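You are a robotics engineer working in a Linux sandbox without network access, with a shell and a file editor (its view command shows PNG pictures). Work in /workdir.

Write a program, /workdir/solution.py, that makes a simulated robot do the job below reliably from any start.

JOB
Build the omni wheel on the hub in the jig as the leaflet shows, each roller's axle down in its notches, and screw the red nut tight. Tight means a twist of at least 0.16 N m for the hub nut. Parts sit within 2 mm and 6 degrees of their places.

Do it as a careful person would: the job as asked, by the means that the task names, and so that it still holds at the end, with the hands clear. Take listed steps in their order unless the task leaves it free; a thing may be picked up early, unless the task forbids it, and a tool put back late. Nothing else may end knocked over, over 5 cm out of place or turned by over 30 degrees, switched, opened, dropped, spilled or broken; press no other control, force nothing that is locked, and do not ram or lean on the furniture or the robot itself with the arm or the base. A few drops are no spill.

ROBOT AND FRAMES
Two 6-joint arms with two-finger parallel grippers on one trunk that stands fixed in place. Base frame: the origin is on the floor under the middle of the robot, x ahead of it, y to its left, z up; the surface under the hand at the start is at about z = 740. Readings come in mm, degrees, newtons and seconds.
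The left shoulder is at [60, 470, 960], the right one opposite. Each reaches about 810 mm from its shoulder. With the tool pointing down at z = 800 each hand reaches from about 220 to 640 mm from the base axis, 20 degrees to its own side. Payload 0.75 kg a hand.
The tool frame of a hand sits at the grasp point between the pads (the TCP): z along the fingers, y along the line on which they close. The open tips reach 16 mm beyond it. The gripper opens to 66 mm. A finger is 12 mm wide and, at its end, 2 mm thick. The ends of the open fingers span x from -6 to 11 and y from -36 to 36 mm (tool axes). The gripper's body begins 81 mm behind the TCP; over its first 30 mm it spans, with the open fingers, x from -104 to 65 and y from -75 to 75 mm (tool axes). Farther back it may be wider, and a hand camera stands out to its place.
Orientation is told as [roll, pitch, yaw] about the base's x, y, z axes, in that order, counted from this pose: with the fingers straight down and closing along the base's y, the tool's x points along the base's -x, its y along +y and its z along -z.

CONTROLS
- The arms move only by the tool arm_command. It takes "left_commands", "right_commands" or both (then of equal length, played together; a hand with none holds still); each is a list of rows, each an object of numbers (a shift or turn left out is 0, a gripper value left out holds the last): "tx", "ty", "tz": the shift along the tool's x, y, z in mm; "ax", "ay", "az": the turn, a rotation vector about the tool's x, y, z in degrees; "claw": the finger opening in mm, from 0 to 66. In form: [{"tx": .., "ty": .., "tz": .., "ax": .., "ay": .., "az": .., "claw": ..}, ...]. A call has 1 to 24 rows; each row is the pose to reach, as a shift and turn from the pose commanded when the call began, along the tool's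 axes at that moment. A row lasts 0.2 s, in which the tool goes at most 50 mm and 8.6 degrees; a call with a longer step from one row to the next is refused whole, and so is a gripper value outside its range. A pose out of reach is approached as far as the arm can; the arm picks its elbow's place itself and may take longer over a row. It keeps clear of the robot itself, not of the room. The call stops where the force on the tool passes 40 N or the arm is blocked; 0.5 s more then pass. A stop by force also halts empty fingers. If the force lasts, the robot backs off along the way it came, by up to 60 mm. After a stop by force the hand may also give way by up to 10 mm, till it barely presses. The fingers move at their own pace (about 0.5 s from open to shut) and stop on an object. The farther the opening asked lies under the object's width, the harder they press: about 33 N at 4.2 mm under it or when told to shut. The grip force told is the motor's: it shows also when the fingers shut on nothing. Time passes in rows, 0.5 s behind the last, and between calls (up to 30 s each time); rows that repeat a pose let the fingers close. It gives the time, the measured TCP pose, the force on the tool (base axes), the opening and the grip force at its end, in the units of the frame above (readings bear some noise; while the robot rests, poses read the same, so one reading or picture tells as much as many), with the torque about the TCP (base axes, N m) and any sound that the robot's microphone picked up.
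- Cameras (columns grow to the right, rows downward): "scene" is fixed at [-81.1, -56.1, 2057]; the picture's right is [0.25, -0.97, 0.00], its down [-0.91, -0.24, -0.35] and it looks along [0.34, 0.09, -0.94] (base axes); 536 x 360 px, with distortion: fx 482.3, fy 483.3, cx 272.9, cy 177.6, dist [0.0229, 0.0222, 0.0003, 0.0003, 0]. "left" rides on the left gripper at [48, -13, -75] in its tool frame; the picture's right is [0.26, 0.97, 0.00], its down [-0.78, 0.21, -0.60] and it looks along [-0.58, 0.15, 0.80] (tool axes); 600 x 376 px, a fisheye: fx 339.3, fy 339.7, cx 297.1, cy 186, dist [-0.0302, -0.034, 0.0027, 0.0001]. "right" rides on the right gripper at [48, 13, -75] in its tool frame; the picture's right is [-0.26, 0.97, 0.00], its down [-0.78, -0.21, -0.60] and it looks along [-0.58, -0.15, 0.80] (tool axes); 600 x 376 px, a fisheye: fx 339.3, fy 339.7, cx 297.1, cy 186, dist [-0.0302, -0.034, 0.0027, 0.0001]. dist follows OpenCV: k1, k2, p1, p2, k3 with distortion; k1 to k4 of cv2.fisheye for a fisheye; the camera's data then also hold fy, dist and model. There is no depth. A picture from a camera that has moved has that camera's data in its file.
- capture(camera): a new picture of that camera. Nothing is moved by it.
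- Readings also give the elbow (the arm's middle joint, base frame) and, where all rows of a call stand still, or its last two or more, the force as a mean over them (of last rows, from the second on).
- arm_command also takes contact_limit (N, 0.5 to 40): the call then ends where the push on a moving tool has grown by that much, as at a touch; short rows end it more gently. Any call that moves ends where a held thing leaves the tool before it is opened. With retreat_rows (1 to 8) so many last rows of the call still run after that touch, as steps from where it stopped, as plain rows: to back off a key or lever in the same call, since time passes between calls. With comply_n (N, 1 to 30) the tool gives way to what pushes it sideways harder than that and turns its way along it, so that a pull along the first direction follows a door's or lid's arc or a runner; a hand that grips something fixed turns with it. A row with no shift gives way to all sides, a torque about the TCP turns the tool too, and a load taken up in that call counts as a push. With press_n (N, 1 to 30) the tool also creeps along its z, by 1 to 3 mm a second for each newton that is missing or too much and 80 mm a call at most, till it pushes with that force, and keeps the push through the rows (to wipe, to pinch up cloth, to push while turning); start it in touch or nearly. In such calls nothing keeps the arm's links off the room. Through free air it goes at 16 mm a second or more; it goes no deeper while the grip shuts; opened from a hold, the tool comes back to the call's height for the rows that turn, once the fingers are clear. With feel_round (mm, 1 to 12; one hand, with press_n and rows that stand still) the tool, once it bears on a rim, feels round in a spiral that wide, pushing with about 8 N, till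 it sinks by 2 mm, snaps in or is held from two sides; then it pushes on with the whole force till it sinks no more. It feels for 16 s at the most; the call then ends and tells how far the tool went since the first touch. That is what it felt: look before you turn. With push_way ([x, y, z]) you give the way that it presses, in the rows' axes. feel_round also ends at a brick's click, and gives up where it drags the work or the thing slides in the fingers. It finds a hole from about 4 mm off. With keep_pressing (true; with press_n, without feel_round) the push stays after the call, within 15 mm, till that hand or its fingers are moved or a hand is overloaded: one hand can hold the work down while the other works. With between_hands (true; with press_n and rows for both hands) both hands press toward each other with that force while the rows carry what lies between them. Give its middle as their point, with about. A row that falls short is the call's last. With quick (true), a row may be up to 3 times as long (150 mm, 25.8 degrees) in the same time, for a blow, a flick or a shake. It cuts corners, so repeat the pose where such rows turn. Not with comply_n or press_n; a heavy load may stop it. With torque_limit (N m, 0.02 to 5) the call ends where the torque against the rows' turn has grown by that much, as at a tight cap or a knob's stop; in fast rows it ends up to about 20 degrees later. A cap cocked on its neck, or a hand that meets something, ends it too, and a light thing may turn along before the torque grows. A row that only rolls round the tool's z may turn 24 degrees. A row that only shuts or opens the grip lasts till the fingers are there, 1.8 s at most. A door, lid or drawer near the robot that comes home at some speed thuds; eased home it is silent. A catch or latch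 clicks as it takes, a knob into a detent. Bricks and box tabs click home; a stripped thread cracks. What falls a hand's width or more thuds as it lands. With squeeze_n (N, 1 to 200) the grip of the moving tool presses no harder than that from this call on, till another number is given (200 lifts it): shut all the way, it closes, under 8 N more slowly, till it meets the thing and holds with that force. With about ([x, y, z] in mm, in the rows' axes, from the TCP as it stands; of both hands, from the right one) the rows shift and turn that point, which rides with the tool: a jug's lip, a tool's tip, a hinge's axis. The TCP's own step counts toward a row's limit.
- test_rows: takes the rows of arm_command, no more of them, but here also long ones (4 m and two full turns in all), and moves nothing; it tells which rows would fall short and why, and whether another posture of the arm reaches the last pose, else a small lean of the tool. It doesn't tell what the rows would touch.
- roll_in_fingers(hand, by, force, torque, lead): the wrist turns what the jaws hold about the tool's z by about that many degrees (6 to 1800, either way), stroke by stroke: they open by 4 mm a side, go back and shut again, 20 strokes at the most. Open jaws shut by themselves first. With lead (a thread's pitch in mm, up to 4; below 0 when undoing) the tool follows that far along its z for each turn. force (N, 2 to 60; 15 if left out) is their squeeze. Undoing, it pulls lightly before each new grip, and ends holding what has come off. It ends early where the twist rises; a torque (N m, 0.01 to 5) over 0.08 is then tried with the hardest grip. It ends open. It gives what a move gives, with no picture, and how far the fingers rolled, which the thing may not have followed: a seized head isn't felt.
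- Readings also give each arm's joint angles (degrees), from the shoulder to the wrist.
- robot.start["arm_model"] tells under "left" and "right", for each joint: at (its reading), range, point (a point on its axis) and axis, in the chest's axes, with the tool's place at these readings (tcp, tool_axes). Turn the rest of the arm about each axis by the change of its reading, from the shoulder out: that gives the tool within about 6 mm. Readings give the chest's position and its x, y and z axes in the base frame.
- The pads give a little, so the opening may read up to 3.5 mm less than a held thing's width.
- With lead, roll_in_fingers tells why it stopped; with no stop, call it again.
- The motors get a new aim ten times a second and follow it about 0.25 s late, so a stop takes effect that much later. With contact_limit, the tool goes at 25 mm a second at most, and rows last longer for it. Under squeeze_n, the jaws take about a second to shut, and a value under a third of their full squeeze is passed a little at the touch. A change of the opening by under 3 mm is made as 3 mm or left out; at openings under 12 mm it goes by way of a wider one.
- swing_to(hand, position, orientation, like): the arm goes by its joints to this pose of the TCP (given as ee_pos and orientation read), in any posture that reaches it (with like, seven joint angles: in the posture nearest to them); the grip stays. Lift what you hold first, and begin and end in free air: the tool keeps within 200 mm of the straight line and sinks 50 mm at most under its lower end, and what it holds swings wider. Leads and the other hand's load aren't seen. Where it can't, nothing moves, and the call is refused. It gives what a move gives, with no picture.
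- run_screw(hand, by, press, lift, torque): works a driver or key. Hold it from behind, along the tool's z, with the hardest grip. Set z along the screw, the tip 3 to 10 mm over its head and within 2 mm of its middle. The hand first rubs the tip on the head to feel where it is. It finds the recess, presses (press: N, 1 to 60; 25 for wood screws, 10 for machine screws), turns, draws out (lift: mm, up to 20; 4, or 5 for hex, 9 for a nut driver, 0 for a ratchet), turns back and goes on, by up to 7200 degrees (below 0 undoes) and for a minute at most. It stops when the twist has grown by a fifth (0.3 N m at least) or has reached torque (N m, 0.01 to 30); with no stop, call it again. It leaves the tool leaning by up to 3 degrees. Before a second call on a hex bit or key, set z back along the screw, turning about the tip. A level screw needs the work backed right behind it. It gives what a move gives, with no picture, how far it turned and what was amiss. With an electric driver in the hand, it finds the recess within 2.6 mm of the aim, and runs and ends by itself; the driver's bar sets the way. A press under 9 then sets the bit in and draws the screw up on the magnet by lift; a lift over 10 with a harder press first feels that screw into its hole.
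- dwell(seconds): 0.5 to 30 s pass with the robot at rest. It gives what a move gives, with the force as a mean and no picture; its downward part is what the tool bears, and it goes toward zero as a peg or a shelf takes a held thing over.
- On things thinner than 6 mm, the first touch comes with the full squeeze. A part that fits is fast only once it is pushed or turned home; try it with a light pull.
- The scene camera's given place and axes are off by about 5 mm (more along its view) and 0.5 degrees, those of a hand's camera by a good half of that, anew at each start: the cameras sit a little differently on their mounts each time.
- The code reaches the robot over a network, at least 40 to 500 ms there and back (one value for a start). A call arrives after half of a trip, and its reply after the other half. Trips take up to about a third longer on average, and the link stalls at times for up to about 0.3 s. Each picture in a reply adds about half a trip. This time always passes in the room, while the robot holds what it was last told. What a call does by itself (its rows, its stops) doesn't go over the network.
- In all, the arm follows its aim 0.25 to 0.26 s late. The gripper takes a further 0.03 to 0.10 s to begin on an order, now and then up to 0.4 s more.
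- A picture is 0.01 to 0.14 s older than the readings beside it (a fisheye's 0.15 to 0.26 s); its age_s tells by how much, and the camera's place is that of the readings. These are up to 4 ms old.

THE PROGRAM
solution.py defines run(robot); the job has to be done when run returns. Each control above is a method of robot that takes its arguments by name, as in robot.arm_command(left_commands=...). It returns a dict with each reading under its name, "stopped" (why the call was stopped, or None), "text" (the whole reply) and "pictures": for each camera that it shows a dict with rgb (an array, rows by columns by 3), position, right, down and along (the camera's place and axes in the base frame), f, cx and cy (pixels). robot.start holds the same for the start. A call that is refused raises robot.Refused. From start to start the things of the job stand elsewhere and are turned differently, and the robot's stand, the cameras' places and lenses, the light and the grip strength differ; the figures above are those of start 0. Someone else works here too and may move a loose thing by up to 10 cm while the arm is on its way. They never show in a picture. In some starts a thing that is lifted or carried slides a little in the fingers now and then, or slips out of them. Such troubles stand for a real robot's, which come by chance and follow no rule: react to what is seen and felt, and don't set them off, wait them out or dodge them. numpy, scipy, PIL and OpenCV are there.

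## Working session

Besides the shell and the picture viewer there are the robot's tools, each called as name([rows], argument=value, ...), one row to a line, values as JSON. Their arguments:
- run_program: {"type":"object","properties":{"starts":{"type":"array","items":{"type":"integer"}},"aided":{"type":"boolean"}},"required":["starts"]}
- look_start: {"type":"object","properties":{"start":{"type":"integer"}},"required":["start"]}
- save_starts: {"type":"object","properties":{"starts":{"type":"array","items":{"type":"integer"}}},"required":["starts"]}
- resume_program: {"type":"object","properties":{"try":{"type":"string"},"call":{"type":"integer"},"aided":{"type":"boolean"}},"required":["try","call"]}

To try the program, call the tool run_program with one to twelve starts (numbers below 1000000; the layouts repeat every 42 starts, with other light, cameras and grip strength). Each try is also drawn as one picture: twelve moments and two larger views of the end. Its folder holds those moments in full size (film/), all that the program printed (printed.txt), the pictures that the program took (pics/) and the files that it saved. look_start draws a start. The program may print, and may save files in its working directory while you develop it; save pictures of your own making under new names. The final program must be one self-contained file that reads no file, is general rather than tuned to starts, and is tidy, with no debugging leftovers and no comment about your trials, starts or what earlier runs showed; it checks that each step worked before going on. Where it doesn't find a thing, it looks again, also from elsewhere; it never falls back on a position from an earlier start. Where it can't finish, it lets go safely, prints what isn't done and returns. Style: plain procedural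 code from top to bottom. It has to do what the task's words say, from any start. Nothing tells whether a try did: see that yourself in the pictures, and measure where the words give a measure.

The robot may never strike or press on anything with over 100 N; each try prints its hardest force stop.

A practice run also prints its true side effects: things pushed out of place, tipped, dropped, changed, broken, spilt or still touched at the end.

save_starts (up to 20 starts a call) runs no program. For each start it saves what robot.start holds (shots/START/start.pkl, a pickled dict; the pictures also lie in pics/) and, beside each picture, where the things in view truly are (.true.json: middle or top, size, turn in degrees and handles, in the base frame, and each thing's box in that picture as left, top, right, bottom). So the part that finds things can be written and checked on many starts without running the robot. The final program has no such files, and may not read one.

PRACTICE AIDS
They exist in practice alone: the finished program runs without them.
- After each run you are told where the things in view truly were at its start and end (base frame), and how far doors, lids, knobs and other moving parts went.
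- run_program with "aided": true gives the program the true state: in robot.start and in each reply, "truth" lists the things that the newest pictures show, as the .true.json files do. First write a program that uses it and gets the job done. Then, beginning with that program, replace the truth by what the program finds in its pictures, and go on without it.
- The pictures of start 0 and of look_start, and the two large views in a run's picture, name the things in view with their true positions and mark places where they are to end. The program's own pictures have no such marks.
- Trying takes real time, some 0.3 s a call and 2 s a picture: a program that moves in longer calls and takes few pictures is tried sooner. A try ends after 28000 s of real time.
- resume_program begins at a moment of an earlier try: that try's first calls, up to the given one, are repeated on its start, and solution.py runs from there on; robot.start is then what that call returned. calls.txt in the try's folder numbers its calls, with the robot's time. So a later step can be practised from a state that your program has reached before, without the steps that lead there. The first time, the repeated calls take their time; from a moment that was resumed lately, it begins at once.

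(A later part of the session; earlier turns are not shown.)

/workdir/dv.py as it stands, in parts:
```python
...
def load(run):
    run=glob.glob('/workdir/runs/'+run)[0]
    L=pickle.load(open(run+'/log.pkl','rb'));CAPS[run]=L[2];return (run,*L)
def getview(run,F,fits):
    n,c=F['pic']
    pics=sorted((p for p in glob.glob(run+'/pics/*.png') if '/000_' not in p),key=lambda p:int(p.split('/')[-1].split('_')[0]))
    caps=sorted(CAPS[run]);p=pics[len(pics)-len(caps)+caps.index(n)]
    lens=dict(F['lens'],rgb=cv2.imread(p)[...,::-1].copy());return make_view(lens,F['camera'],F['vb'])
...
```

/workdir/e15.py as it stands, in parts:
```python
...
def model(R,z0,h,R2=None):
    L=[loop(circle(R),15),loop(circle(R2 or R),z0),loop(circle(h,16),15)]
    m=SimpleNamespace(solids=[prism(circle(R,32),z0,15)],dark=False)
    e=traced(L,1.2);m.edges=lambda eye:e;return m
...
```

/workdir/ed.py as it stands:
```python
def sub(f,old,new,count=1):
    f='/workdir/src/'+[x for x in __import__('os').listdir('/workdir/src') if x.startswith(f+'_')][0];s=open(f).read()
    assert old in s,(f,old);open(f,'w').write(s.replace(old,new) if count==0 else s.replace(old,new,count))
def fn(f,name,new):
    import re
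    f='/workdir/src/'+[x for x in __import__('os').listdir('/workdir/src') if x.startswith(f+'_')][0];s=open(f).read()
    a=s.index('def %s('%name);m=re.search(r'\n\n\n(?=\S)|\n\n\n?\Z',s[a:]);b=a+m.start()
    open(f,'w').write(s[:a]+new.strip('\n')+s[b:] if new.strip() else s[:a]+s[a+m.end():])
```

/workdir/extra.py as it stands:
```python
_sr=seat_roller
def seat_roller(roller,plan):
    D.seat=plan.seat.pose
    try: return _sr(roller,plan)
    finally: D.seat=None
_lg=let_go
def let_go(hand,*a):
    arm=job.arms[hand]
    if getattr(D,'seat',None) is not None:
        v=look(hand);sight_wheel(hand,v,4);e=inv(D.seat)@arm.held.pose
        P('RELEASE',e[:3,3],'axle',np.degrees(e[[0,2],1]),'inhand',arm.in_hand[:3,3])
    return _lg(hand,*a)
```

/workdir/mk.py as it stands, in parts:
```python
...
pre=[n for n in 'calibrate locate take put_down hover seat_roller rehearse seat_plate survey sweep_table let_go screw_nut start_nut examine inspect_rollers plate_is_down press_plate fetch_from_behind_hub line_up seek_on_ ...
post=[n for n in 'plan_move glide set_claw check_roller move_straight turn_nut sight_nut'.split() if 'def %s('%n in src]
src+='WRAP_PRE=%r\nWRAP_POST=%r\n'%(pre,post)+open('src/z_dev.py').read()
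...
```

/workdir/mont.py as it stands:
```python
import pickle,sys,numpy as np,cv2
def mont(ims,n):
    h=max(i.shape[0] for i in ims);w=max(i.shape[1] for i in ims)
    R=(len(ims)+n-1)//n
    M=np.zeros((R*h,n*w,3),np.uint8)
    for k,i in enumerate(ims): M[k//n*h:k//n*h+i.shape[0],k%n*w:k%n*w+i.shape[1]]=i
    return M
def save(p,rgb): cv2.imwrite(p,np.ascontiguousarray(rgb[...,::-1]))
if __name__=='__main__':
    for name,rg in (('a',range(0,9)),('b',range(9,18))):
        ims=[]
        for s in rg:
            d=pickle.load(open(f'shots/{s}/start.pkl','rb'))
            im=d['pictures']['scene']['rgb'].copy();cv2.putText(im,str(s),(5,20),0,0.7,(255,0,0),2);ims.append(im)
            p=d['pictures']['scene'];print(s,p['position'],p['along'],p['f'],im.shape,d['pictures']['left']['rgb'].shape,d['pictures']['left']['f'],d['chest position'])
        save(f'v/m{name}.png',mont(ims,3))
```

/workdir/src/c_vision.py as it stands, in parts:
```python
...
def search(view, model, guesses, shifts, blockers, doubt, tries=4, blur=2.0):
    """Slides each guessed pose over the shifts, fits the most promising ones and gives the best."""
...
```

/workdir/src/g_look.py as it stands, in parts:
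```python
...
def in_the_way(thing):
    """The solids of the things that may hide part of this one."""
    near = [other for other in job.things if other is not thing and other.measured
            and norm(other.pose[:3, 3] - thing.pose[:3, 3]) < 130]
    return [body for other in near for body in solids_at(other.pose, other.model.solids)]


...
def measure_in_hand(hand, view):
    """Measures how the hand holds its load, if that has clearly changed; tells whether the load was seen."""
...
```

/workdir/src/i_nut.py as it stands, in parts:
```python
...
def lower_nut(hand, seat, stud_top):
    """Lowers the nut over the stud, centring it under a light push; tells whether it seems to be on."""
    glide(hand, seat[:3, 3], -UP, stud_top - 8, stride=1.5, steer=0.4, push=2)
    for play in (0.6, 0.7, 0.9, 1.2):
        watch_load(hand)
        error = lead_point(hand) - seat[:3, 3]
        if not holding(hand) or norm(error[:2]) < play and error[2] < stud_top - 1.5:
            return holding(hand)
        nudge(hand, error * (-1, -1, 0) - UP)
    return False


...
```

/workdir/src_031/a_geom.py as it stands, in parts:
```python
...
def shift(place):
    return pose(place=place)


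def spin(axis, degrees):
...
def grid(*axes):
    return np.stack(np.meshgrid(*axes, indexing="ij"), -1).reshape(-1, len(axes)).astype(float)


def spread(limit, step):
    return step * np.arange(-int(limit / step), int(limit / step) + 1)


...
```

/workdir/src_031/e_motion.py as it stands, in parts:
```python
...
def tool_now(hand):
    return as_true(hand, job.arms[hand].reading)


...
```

View /workdir/v/a.png

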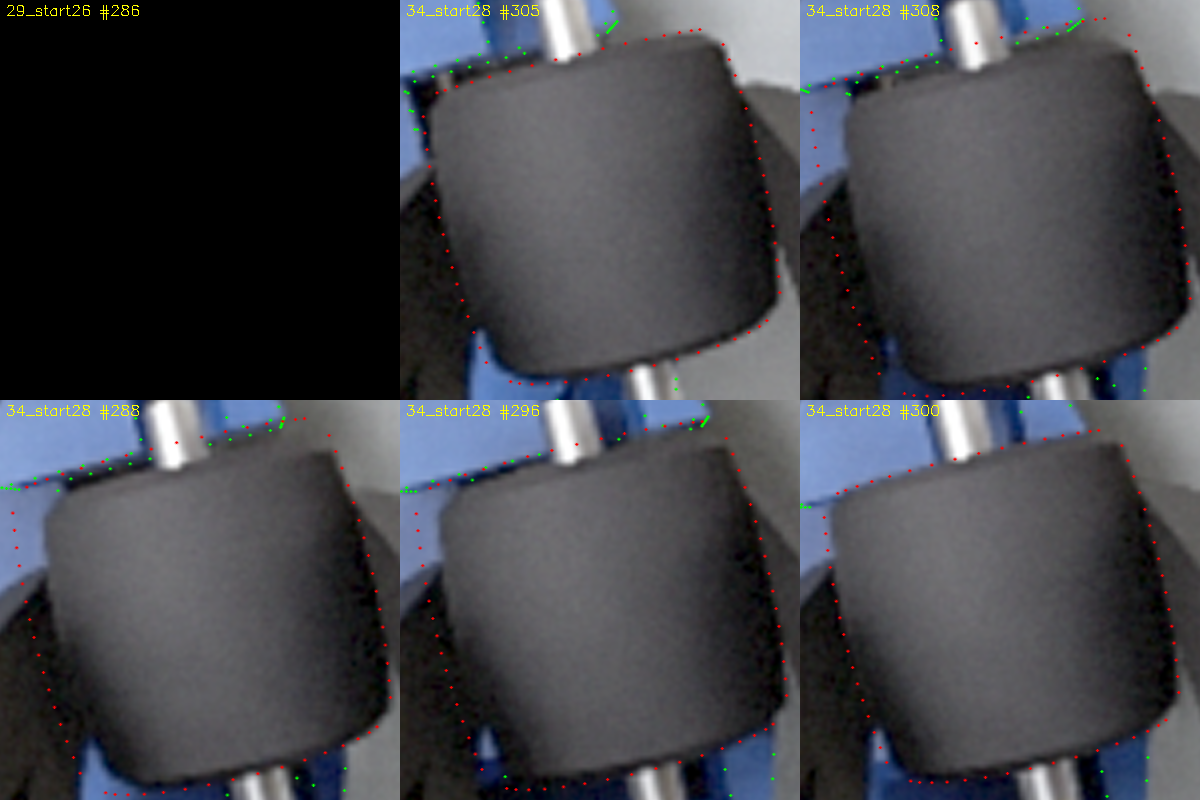

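```bash
cd /workdir && cat > e43.py <<'E'
from dv import *
from multiprocessing import Pool
cv2.setNumThreads(1)
def one(r):
    run,fits,moves,truth=load(r[5:]);o=[];tot=0
    try: hub=[t for n in sorted(truth) if truth[n] for t in truth[n] if t['name']=='wheel hub'][0]['centre'];off=np.r_[np.array(hub[:2])-[F for F in fits if F['model']=='hub'][0]['guess'][:2,3],0]
    except: return [],0
    for F in fits:
        if F['model']!='roller' or F['doubt'][0]!=.7 or F['guess'][2,3]<783: continue
        tot+=1
        d=(F['pose']-F['guess'])[:3,3]
        if norm(d)<1.5 or F['share']<.48: continue
        v=getview(run,F,fits);B=F['blockers'];c=lambda m,p:fit(v,m,p,B,(.001,)*6,(2,)).count
        k=c(ROLLER,F['guess'])
        if F['count']<=1.1*k+3: continue
        T=[np.array(t['centre'])-off for t in truth[F['pic'][0]] if t['name']=='rubber roller'];t=min(T,key=lambda t:norm(t-F['guess'][:3,3]))
        o.append(f"{r[5:]} {F['pic'][0]} z{F['guess'][2,3]-783:.0f} d{d.round(1)} truth-guess {(t-F['guess'][:3,3]).round(0)} signed {k}->{F['count']} whole {c(WHOLE_ROLLER,F['guess'])}->{c(WHOLE_ROLLER,F['pose'])}")
    return o,tot
R=Pool(2).map(one,sorted(glob.glob('runs/029*')+glob.glob('runs/031*')+glob.glob('runs/034*')))
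print(sum(t for o,t in R));print('\n'.join(x for o,t in R for x in o))
E
OMP_NUM_THREADS=1 python3 e43.py
```

```text
1383
029_start13 182 z2 d[-0.9 -0.7  3.7] truth-guess [ 1.  1. -2.] signed 30->40 whole 54->45
029_start13 207 z32 d[ 0.1 -0.1 -1.5] truth-guess [-0.  0. -2.] signed 25->51 whole 28->55
029_start13 364 z39 d[ 0.1  0.2 -2.4] truth-guess [-2.  3. -2.] signed 7->51 whole 14->55
029_start13 412 z44 d[ 0.3 -0.7 -2.4] truth-guess [ 1.  0. -3.] signed 11->43 whole 15->53
029_start13 427 z2 d[-0.4 -0.1  1.6] truth-guess [ 0.  1. -1.] signed 30->40 whole 48->42
029_start7 345 z36 d[ 0.4 -0.   2.2] truth-guess [ 1. -1.  3.] signed 17->42 whole 29->48
031_start11 158 z3 d[-0.4 -0.3  3.6] truth-guess [ 0.  2. -2.] signed 24->37 whole 46->47
031_start11 161 z36 d[-0.   0.2 -3.6] truth-guess [ 0.  3. -4.] signed 24->40 whole 28->53
031_start12 273 z9 d[ 2.3 -0.5  0.1] truth-guess [ 4. -2. -1.] signed 7->28 whole 18->31
031_start12 386 z3 d[-1.   1.1  1.8] truth-guess [ 0. -0.  0.] signed 24->30 whole 32->35
031_start14 334 z2 d[-2.7  0.1  3.3] truth-guess [ 1. -0.  1.] signed 17->24 whole 26->23
031_start19 208 z38 d[-0.  -0.  -2.6] truth-guess [-1. -1. -2.] signed 13->48 whole 20->48
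031_start19 302 z2 d[-1.1  1.3  1.9] truth-guess [-1.  1. -0.] signed 23->30 whole 37->39
031_start19 336 z1 d[-1.5  0.1  0.9] truth-guess [-1. -1. -0.] signed 24->30 whole 32->37
031_start8 165 z8 d[-1.9  0.1  5.7] truth-guess [2. 0. 1.] signed 16->29 whole 24->36
031_start8 169 z37 d[ 1.4  1.5 -5.5] truth-guess [ 2.  1. -6.] signed 6->41 whole 13->45
031_start8 213 z44 d[-0.  -0.1 -2. ] truth-guess [-2.  0. -2.] signed 14->47 whole 25->54
034_start20 326 z27 d[-0.3 -0.3 -2.1] truth-guess [ 1.  0. -2.] signed 8->43 whole 17->47
034_start20 362 z4 d[ 0.5 -1.3 -0.5] truth-guess [6. 2. 0.] signed 27->53 whole 30->57
034_start24 276 z31 d[ 0.1 -0.3  3.1] truth-guess [ 0. -2.  2.] signed 34->44 whole 41->52
034_start28 224 z1 d[-1.3  0.3  1.3] truth-guess [-2. -1.  0.] signed 7->38 whole 14->45
034_start28 296 z6 d[-0.5  0.7  4.3] truth-guess [-0.  0. -1.] signed 24->35 whole 46->45
034_start28 300 z17 d[ 0.3 -0.6 -4.1] truth-guess [ 0.  0. -5.] signed 26->38 whole 35->48
034_start28 308 z17 d[-1.   1.2  6.1] truth-guess [ 1.  1. -2.] signed 28->35 whole 46->43
034_start28 310 z21 d[ 0.5 -0.5 -2.6] truth-guess [ 2. -1. -8.] signed 27->37 whole 26->42
034_start28 315 z8 d[-0.2  0.3  1.5] truth-guess [ 1.  1. -4.] signed 28->38 whole 33->43
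034_start28 320 z8 d[ 0.6 -0.3 -2.4] truth-guess [ 2. -0. -7.] signed 26->40 whole 29->47
034_start30 143 z8 d[ 0.3  0.3 -2.1] truth-guess [ 1. -7.  1.] signed 15->57 whole 19->57
034_start30 505 z1 d[0.2 1.6 0. ] truth-guess [-3.  6.  1.] signed 14->47 whole 20->52
```

```bash
cd /workdir && python3 - <<'E'
exec(open('ed.py').read())
fn('g','measure_in_hand','''def measure_in_hand(hand, view):
    """Measures how the hand holds its load, if that has clearly changed; tells whether the load was seen."""
    def agreement(frame):
        return fit(view, WHOLE_ROLLER if thing.model is ROLLER else thing.model, frame, blockers, (0.001,) * 6, (2,))

    arm = job.arms[hand]
    thing, blockers = arm.held, in_the_way(arm.held)
    kept = agreement(thing.pose)
    for reach, tilts, blur in ((2, [0], 1.2), (8, spread(16, 8), 2.0)):
        guesses = thing.pose @ inv(arm.in_hand) @ shift(TIPS) @ spin("y", tilts) @ shift(-TIPS) @ arm.in_hand
        seen = search(view, thing.model, guesses, grid(*[spread(reach, 2)] * 3), blockers, thing.model.doubt_in_hand,
                      tries=1 + reach // 3, blur=blur)
        count = agreement(seen.pose).count
        if seen.share > 0.48 and count > 1.1 * kept.count + 3:
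            thing.pose, arm.in_hand = seen.pose, inv(tool_now(hand)) @ seen.pose
            return True
        if kept.share > 0.35 and count < 1.5 * kept.count:
            return True
    return False
''')
E
sed -i "s/turn_nut sight_nut'/turn_nut sight_nut lower_nut'/" mk.py; python3 mk.py 11 13 runs/034_start24/ck11.pkl
```

```text
(no output)
```

resume_program(try="034_start24", call=528, aided=true)

```text
start 24: the program ran to its end; ended at 1018 s after 240 calls; force stops 0; side effects: none; picture: runs/036_start24/film.png
truly, at the start (base frame, mm): notched plate middle [341.0, -190.0, 747.0], turned -112.0 degrees; star plate middle [515.0, -181.0, 748.0], turned 136.0 degrees; rubber roller middle [560.0, 73.0, 752.0], turned -27.0 degrees; rubber roller middle [263.0, -63.0, 752.0], turned 168.0 degrees; rubber roller middle [528.0, 302.0, 752.0], turned 90.0 degrees; rubber roller middle [549.0, -60.0, 752.0], turned -64.0 degrees; rubber roller middle [324.0, 64.0, 752.0], turned 88.0 degrees; rubber roller middle [274.0, 84.0, 752.0], turned -173.0 degrees; rubber roller middle [548.0, 16.0, 752.0], turned -5.0 degrees; rubber roller middle [457.0, 102.0, 752.0], turned 27.0 degrees; hub nut middle [363.0, -47.0, 747.0], turned 88.0 degrees; wheel hub middle [440.0, 30.0, 782.0], turned -90.0 degrees; parts board middle [430.0, 205.0, 746.0], turned -90.0 degrees; leaflet middle [720.0, -42.0, 873.0], turned -93.0 degrees; red lead middle [393.0, -415.0, 743.0]; red plug middle [486.0, -391.0, 746.0], turned -90.0 degrees
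truly, at the end (base frame, mm): notched plate middle [440.0, 30.0, 779.0], turned 178.0 degrees; star plate middle [440.0, 30.0, 795.0], turned 178.0 degrees; rubber roller middle [442.0, 80.0, 784.0], turned -92.0 degrees; rubber roller middle [404.0, -4.0, 784.0], turned -137.0 degrees; rubber roller middle [406.0, 67.0, 784.0], turned -47.0 degrees; rubber roller middle [474.0, -6.0, 784.0], turned -47.0 degrees; rubber roller middle [477.0, 64.0, 784.0], turned 43.0 degrees; rubber roller middle [439.0, -20.0, 784.0], turned 88.0 degrees; rubber roller middle [390.0, 32.0, 784.0], turned -2.0 degrees; rubber roller middle [490.0, 28.0, 784.0], turned -2.0 degrees; hub nut middle [440.0, 30.0, 812.0], turned 119.0 degrees; black lead middle [388.0, -520.0, 743.0]; red lead middle [393.0, -415.0, 743.0]; black plug middle [487.0, -544.0, 746.0], turned -90.0 degrees; black plug middle [487.0, -496.0, 746.0], turned -90.0 degrees; red plug middle [486.0, -439.0, 746.0], turned -90.0 degrees
ck 12 call 766 t 1009
ck 13 call 768 t 1018
```

```bash
cd /workdir && awk '$1>=545 && $1<=600' runs/036_start24/log.txt | grep -v "fit star" | cut -c1-150 | head -64; python3 - <<'E'
from dv import *
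run,fits,moves,T=load('036_start24')
for k in sorted(T):
    if 545<k<600: print(k,[(t['centre'],t['tilt']) for t in T[k] or [] if t['name']=='hub nut'][0],end=' ')
E
```

```text
 545   641  fit nut #545 80 0.69 d [ 0.3 -0.2 -0. ] own [ 0.4  0.  -0. ] rot [-0.9  0.4 -0. ]
 545   641 -> True
 545   641 start_nut nut[361. -49. 761.] plan(left 1.2 w32 <[444.1  32.2 802.4] y0.3 t0.1>)
 545   641  hover left <[444.1  32.2 812.2] y6.3 t0.1> 16
 546   645   travel left <[443.8  31.8 860.4] y-173.9 t15.3> err [-0.4 -1.   0.1] [-0.2  0.2 -0. ] j [-56.  60.  42.  18.  71. -67.] True
 547   645   fit nut #547 88 0.81 d [ 1.3  0.5 -3.2] own [ 1.3  0.3 -3.2] rot [ 0.5 -1.4  0. ]
 548   647   travel left <[443.1  31.6 851.7] y-173.8 t13.9> err [-0.9 -0.9 -4.9] [ 0.2  0.3 -0.3] j [-55.  60.  44.  17.  68. -67.] True
 549   647   fit nut #549 86 0.78 d [-0.1  0.   0. ] own [-0.1  0.   0. ] rot [0.2 0.1 0. ]
 549   647  -> True
 549   647  line_up left <[444.1  32.2 802.4] y0.3 t0.1> 15.3 [0.8 0.8]
 550   648    nudge [ 0.6  0.7 -4. ] got [ 1.   1.6 -3. ] F 2.6 off 
 551   649    nudge [-0.1 -0.4 -1.6] got [ 0.  -0.1 -0.5] F 2.1 off 
 552   650    nudge [-0.1 -0.3 -1.1] got [ 0.2 -0.2 -0.1] F 0.5 off 
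 553   650    nudge [-0.2 -0.2 -1. ] got [-0.9 -0.4  0.2] F 1.2 off 
 554   651    nudge [ 0.4  0.1 -1.2] got [-0.1  0.  -1.1] F 1.6 off 
 554   651   glide left [444.1  32.2 802.4] [-0. -0. -1.] 16.3 -> 16.4
 555   651   fit nut #555 84 0.76 d [-0.   0.1  0. ] own [-0.   0.1  0. ] rot [ 0.3  0.1 -0. ]
 555   651  -> True
 556   652    nudge [ 0.2 -0.  -1.5] got [ 0.1 -0.6 -0.2] F 3.5 off 
 557   653    nudge [ 0.2  0.2 -1.5] got [ 0.5 -0.5 -0.5] F 3.9 off 
 558   654    nudge [-0.   0.5 -1.5] got [-0.2  0.7 -1.9] F 3.7 off 
 559   655    nudge [ 0.1  0.2 -1.5] got [ 0.5  0.2 -0.5] F 4.3 off 
 560   656    nudge [-0.1  0.1 -1.5] got [ 0.1  0.7 -4. ] F 2.9 off 
 561   656    nudge [-0.2 -0.2 -1.5] got [ 0.3  0.2 -0.9] F 2.9 off 
 562   657    nudge [-0.3 -0.3 -1.5] got [ 0.  -0.2  0. ] F 7.4 off 
 563   658    nudge [-0.3 -0.2 -1.5] got [0.1 0.  0. ] F 6.5 off 
 564   659    nudge [0. 0. 4.] got [-0.1  0.   0. ] F 2.4 off 
 564   659   glide left [444.1  32.2 802.4] [-0. -0. -1.] 5.3 -> 8.2
 565   659   fit nut #565 81 0.74 d [-0.3 -0.3  0.6] own [-0.4 -0.3  0.6] rot [-0.7 -0.7  0. ]
 566   660   nudge [-0.8 -0.3 -1. ] got [ 0.1 -0.1  0. ] F 2.8 off 
 567   660   fit nut #567 80 0.73 d [-0.   0.1  0. ] own [-0.   0.1  0. ] rot [ 0.3 -0.1  0. ]
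 568   661   nudge [-0.8 -0.3 -1. ] got [ 0.2 -0.   0. ] F 4.9 off 
 569   661   fit nut #569 84 0.76 d [ 0.3 -0.1 -0.3] own [ 0.3 -0.1 -0.3] rot [-0.4 -0.3  0. ]
 569   661  lower_nut left <[444.1  32.2 802.4] y0.3 t0.1> 13.3 -> True
 570   663   set_claw left 0 -> None
 572   670  turn_nut left .. -> False
 573   670  fit nut #573 67 0.61 d [1.  0.5 0.4] own [-1.1  0.1  0.4] rot [ 0.9  5.  -0. ]
 574   671  set_claw left 50 -> None
 575   673  move_straight left [ 0.  0. 20.] -> True
 575   673 -> True
 575   673 screw_nut nut[444.  32. 811.] <[444.1  32.2 802.4] y0.3 t0.1>
 577   680  travel left <[446.   32.  849.1] y174.3 t5.1> err [ 0.4 -0.8  1.4] [-0.1  0.1  0.3] j [-52.  63.  37.   7.  74. -50.] True
 578   680   fit nut #578 95 0.76 d [ 0.   0.1 -0.2] own [ 0.   0.1 -0.2] rot [-0.1 -0.2 -0. ]
 578   680  sight_nut left nut[444.  32. 811.] <[444.1  32.2 802.4] y0.3 t0.1> -> True
 579   681   nudge [-0.5 -1.1 -4. ] got [-0.8 -1.2 -4.3] F 3.3 off 
 580   682   nudge [ 0.  -0.4 -4. ] got [ 0.1 -0.9 -3.1] F 3.8 off 
 581   683   nudge [-0.   0.2 -4. ] got [-0.6  0.8 -5.9] F 4.2 off 
 582   684   nudge [ 0.3 -0.2 -1.1] got [-0.4  0.  -0.7] F 2.2 off 
 582   684  glide left [444.1  32.2 815.4] [-0. -0. -1.] 0.5 -> 0.9
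 583   685   set_claw left 0 -> None
 585   693  turn_nut left .. -> False
 586   694  set_claw left 50 -> None
 587   696  move_straight left [ 0.  0. 20.] -> True
 589   704  travel left <[446.   31.8 848.9] y168.3 t5.1> err [2.3 0.  1.8] [-0.1  0.2  0.3] j [-52.  63.  36.   6.  75. -42.] True
 590   704   fit nut #590 96 0.77 d [ 0.   0.1 -1.1] own [ 0.   0.1 -1.1] rot [-0.2 -0.2  0. ]
 590   704  sight_nut left nut[444.  32. 810.] <[444.1  32.2 802.4] y0.3 t0.1> -> True
 591   705   nudge [-1.4 -0.  -4. ] got [-3.7  0.5 -8.3] F 2.1 off 
 592   706   nudge [ 0.8 -0.4 -4. ] got [ 0.7 -0.6 -1.2] F 3.4 off 
 593   707   nudge [ 0.4 -0.  -4. ] got [ 0.5 -0.7 -1.8] F 4.0 off 
 594   708   nudge [ 0.1  0.4 -4. ] got [-0.1 -0.3 -4.8] F 3.5 off 
 595   709   nudge [ 0.1  0.6 -4. ] got [ 0.   0.7 -3.3] F 3.5 off 
 596   710   nudge [ 0.1  0.2 -1. ] got [-0.9  0.8 -3.2] F 3.2 off 
 596   710  glide left [444.1  32.2 814.3] [-0. -0. -1.] 0.5 -> -1.7
 597   710   set_claw left 0 -> None
547 ([442.0, 31.0, 844.0], 2) 549 ([438.0, 28.0, 834.0], 1) 555 ([438.0, 29.0, 829.0], 1) 565 ([440.0, 30.0, 821.0], 0) 567 ([440.0, 30.0, 821.0], 0) 569 ([440.0, 30.0, 821.0], 0) 573 ([440.0, 31.0, 820.0], 1) 578 ([440.0, 30.0, 820.0], 0) 590 ([440.0, 30.0, 819.0], 0) 
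```

```bash
cd /workdir && python3 - <<'E'
exec(open('ed.py').read())
sub('i','(0.6, 0.7, 0.9, 1.2)','(0.6, 0.8, 1.1, 1.5)')
E
rm -f db.pkl; python3 mk.py 0 13; df -h /workdir | tail -1
```

```text
/dev/vda        252G  5.5G   76G   7% /
```

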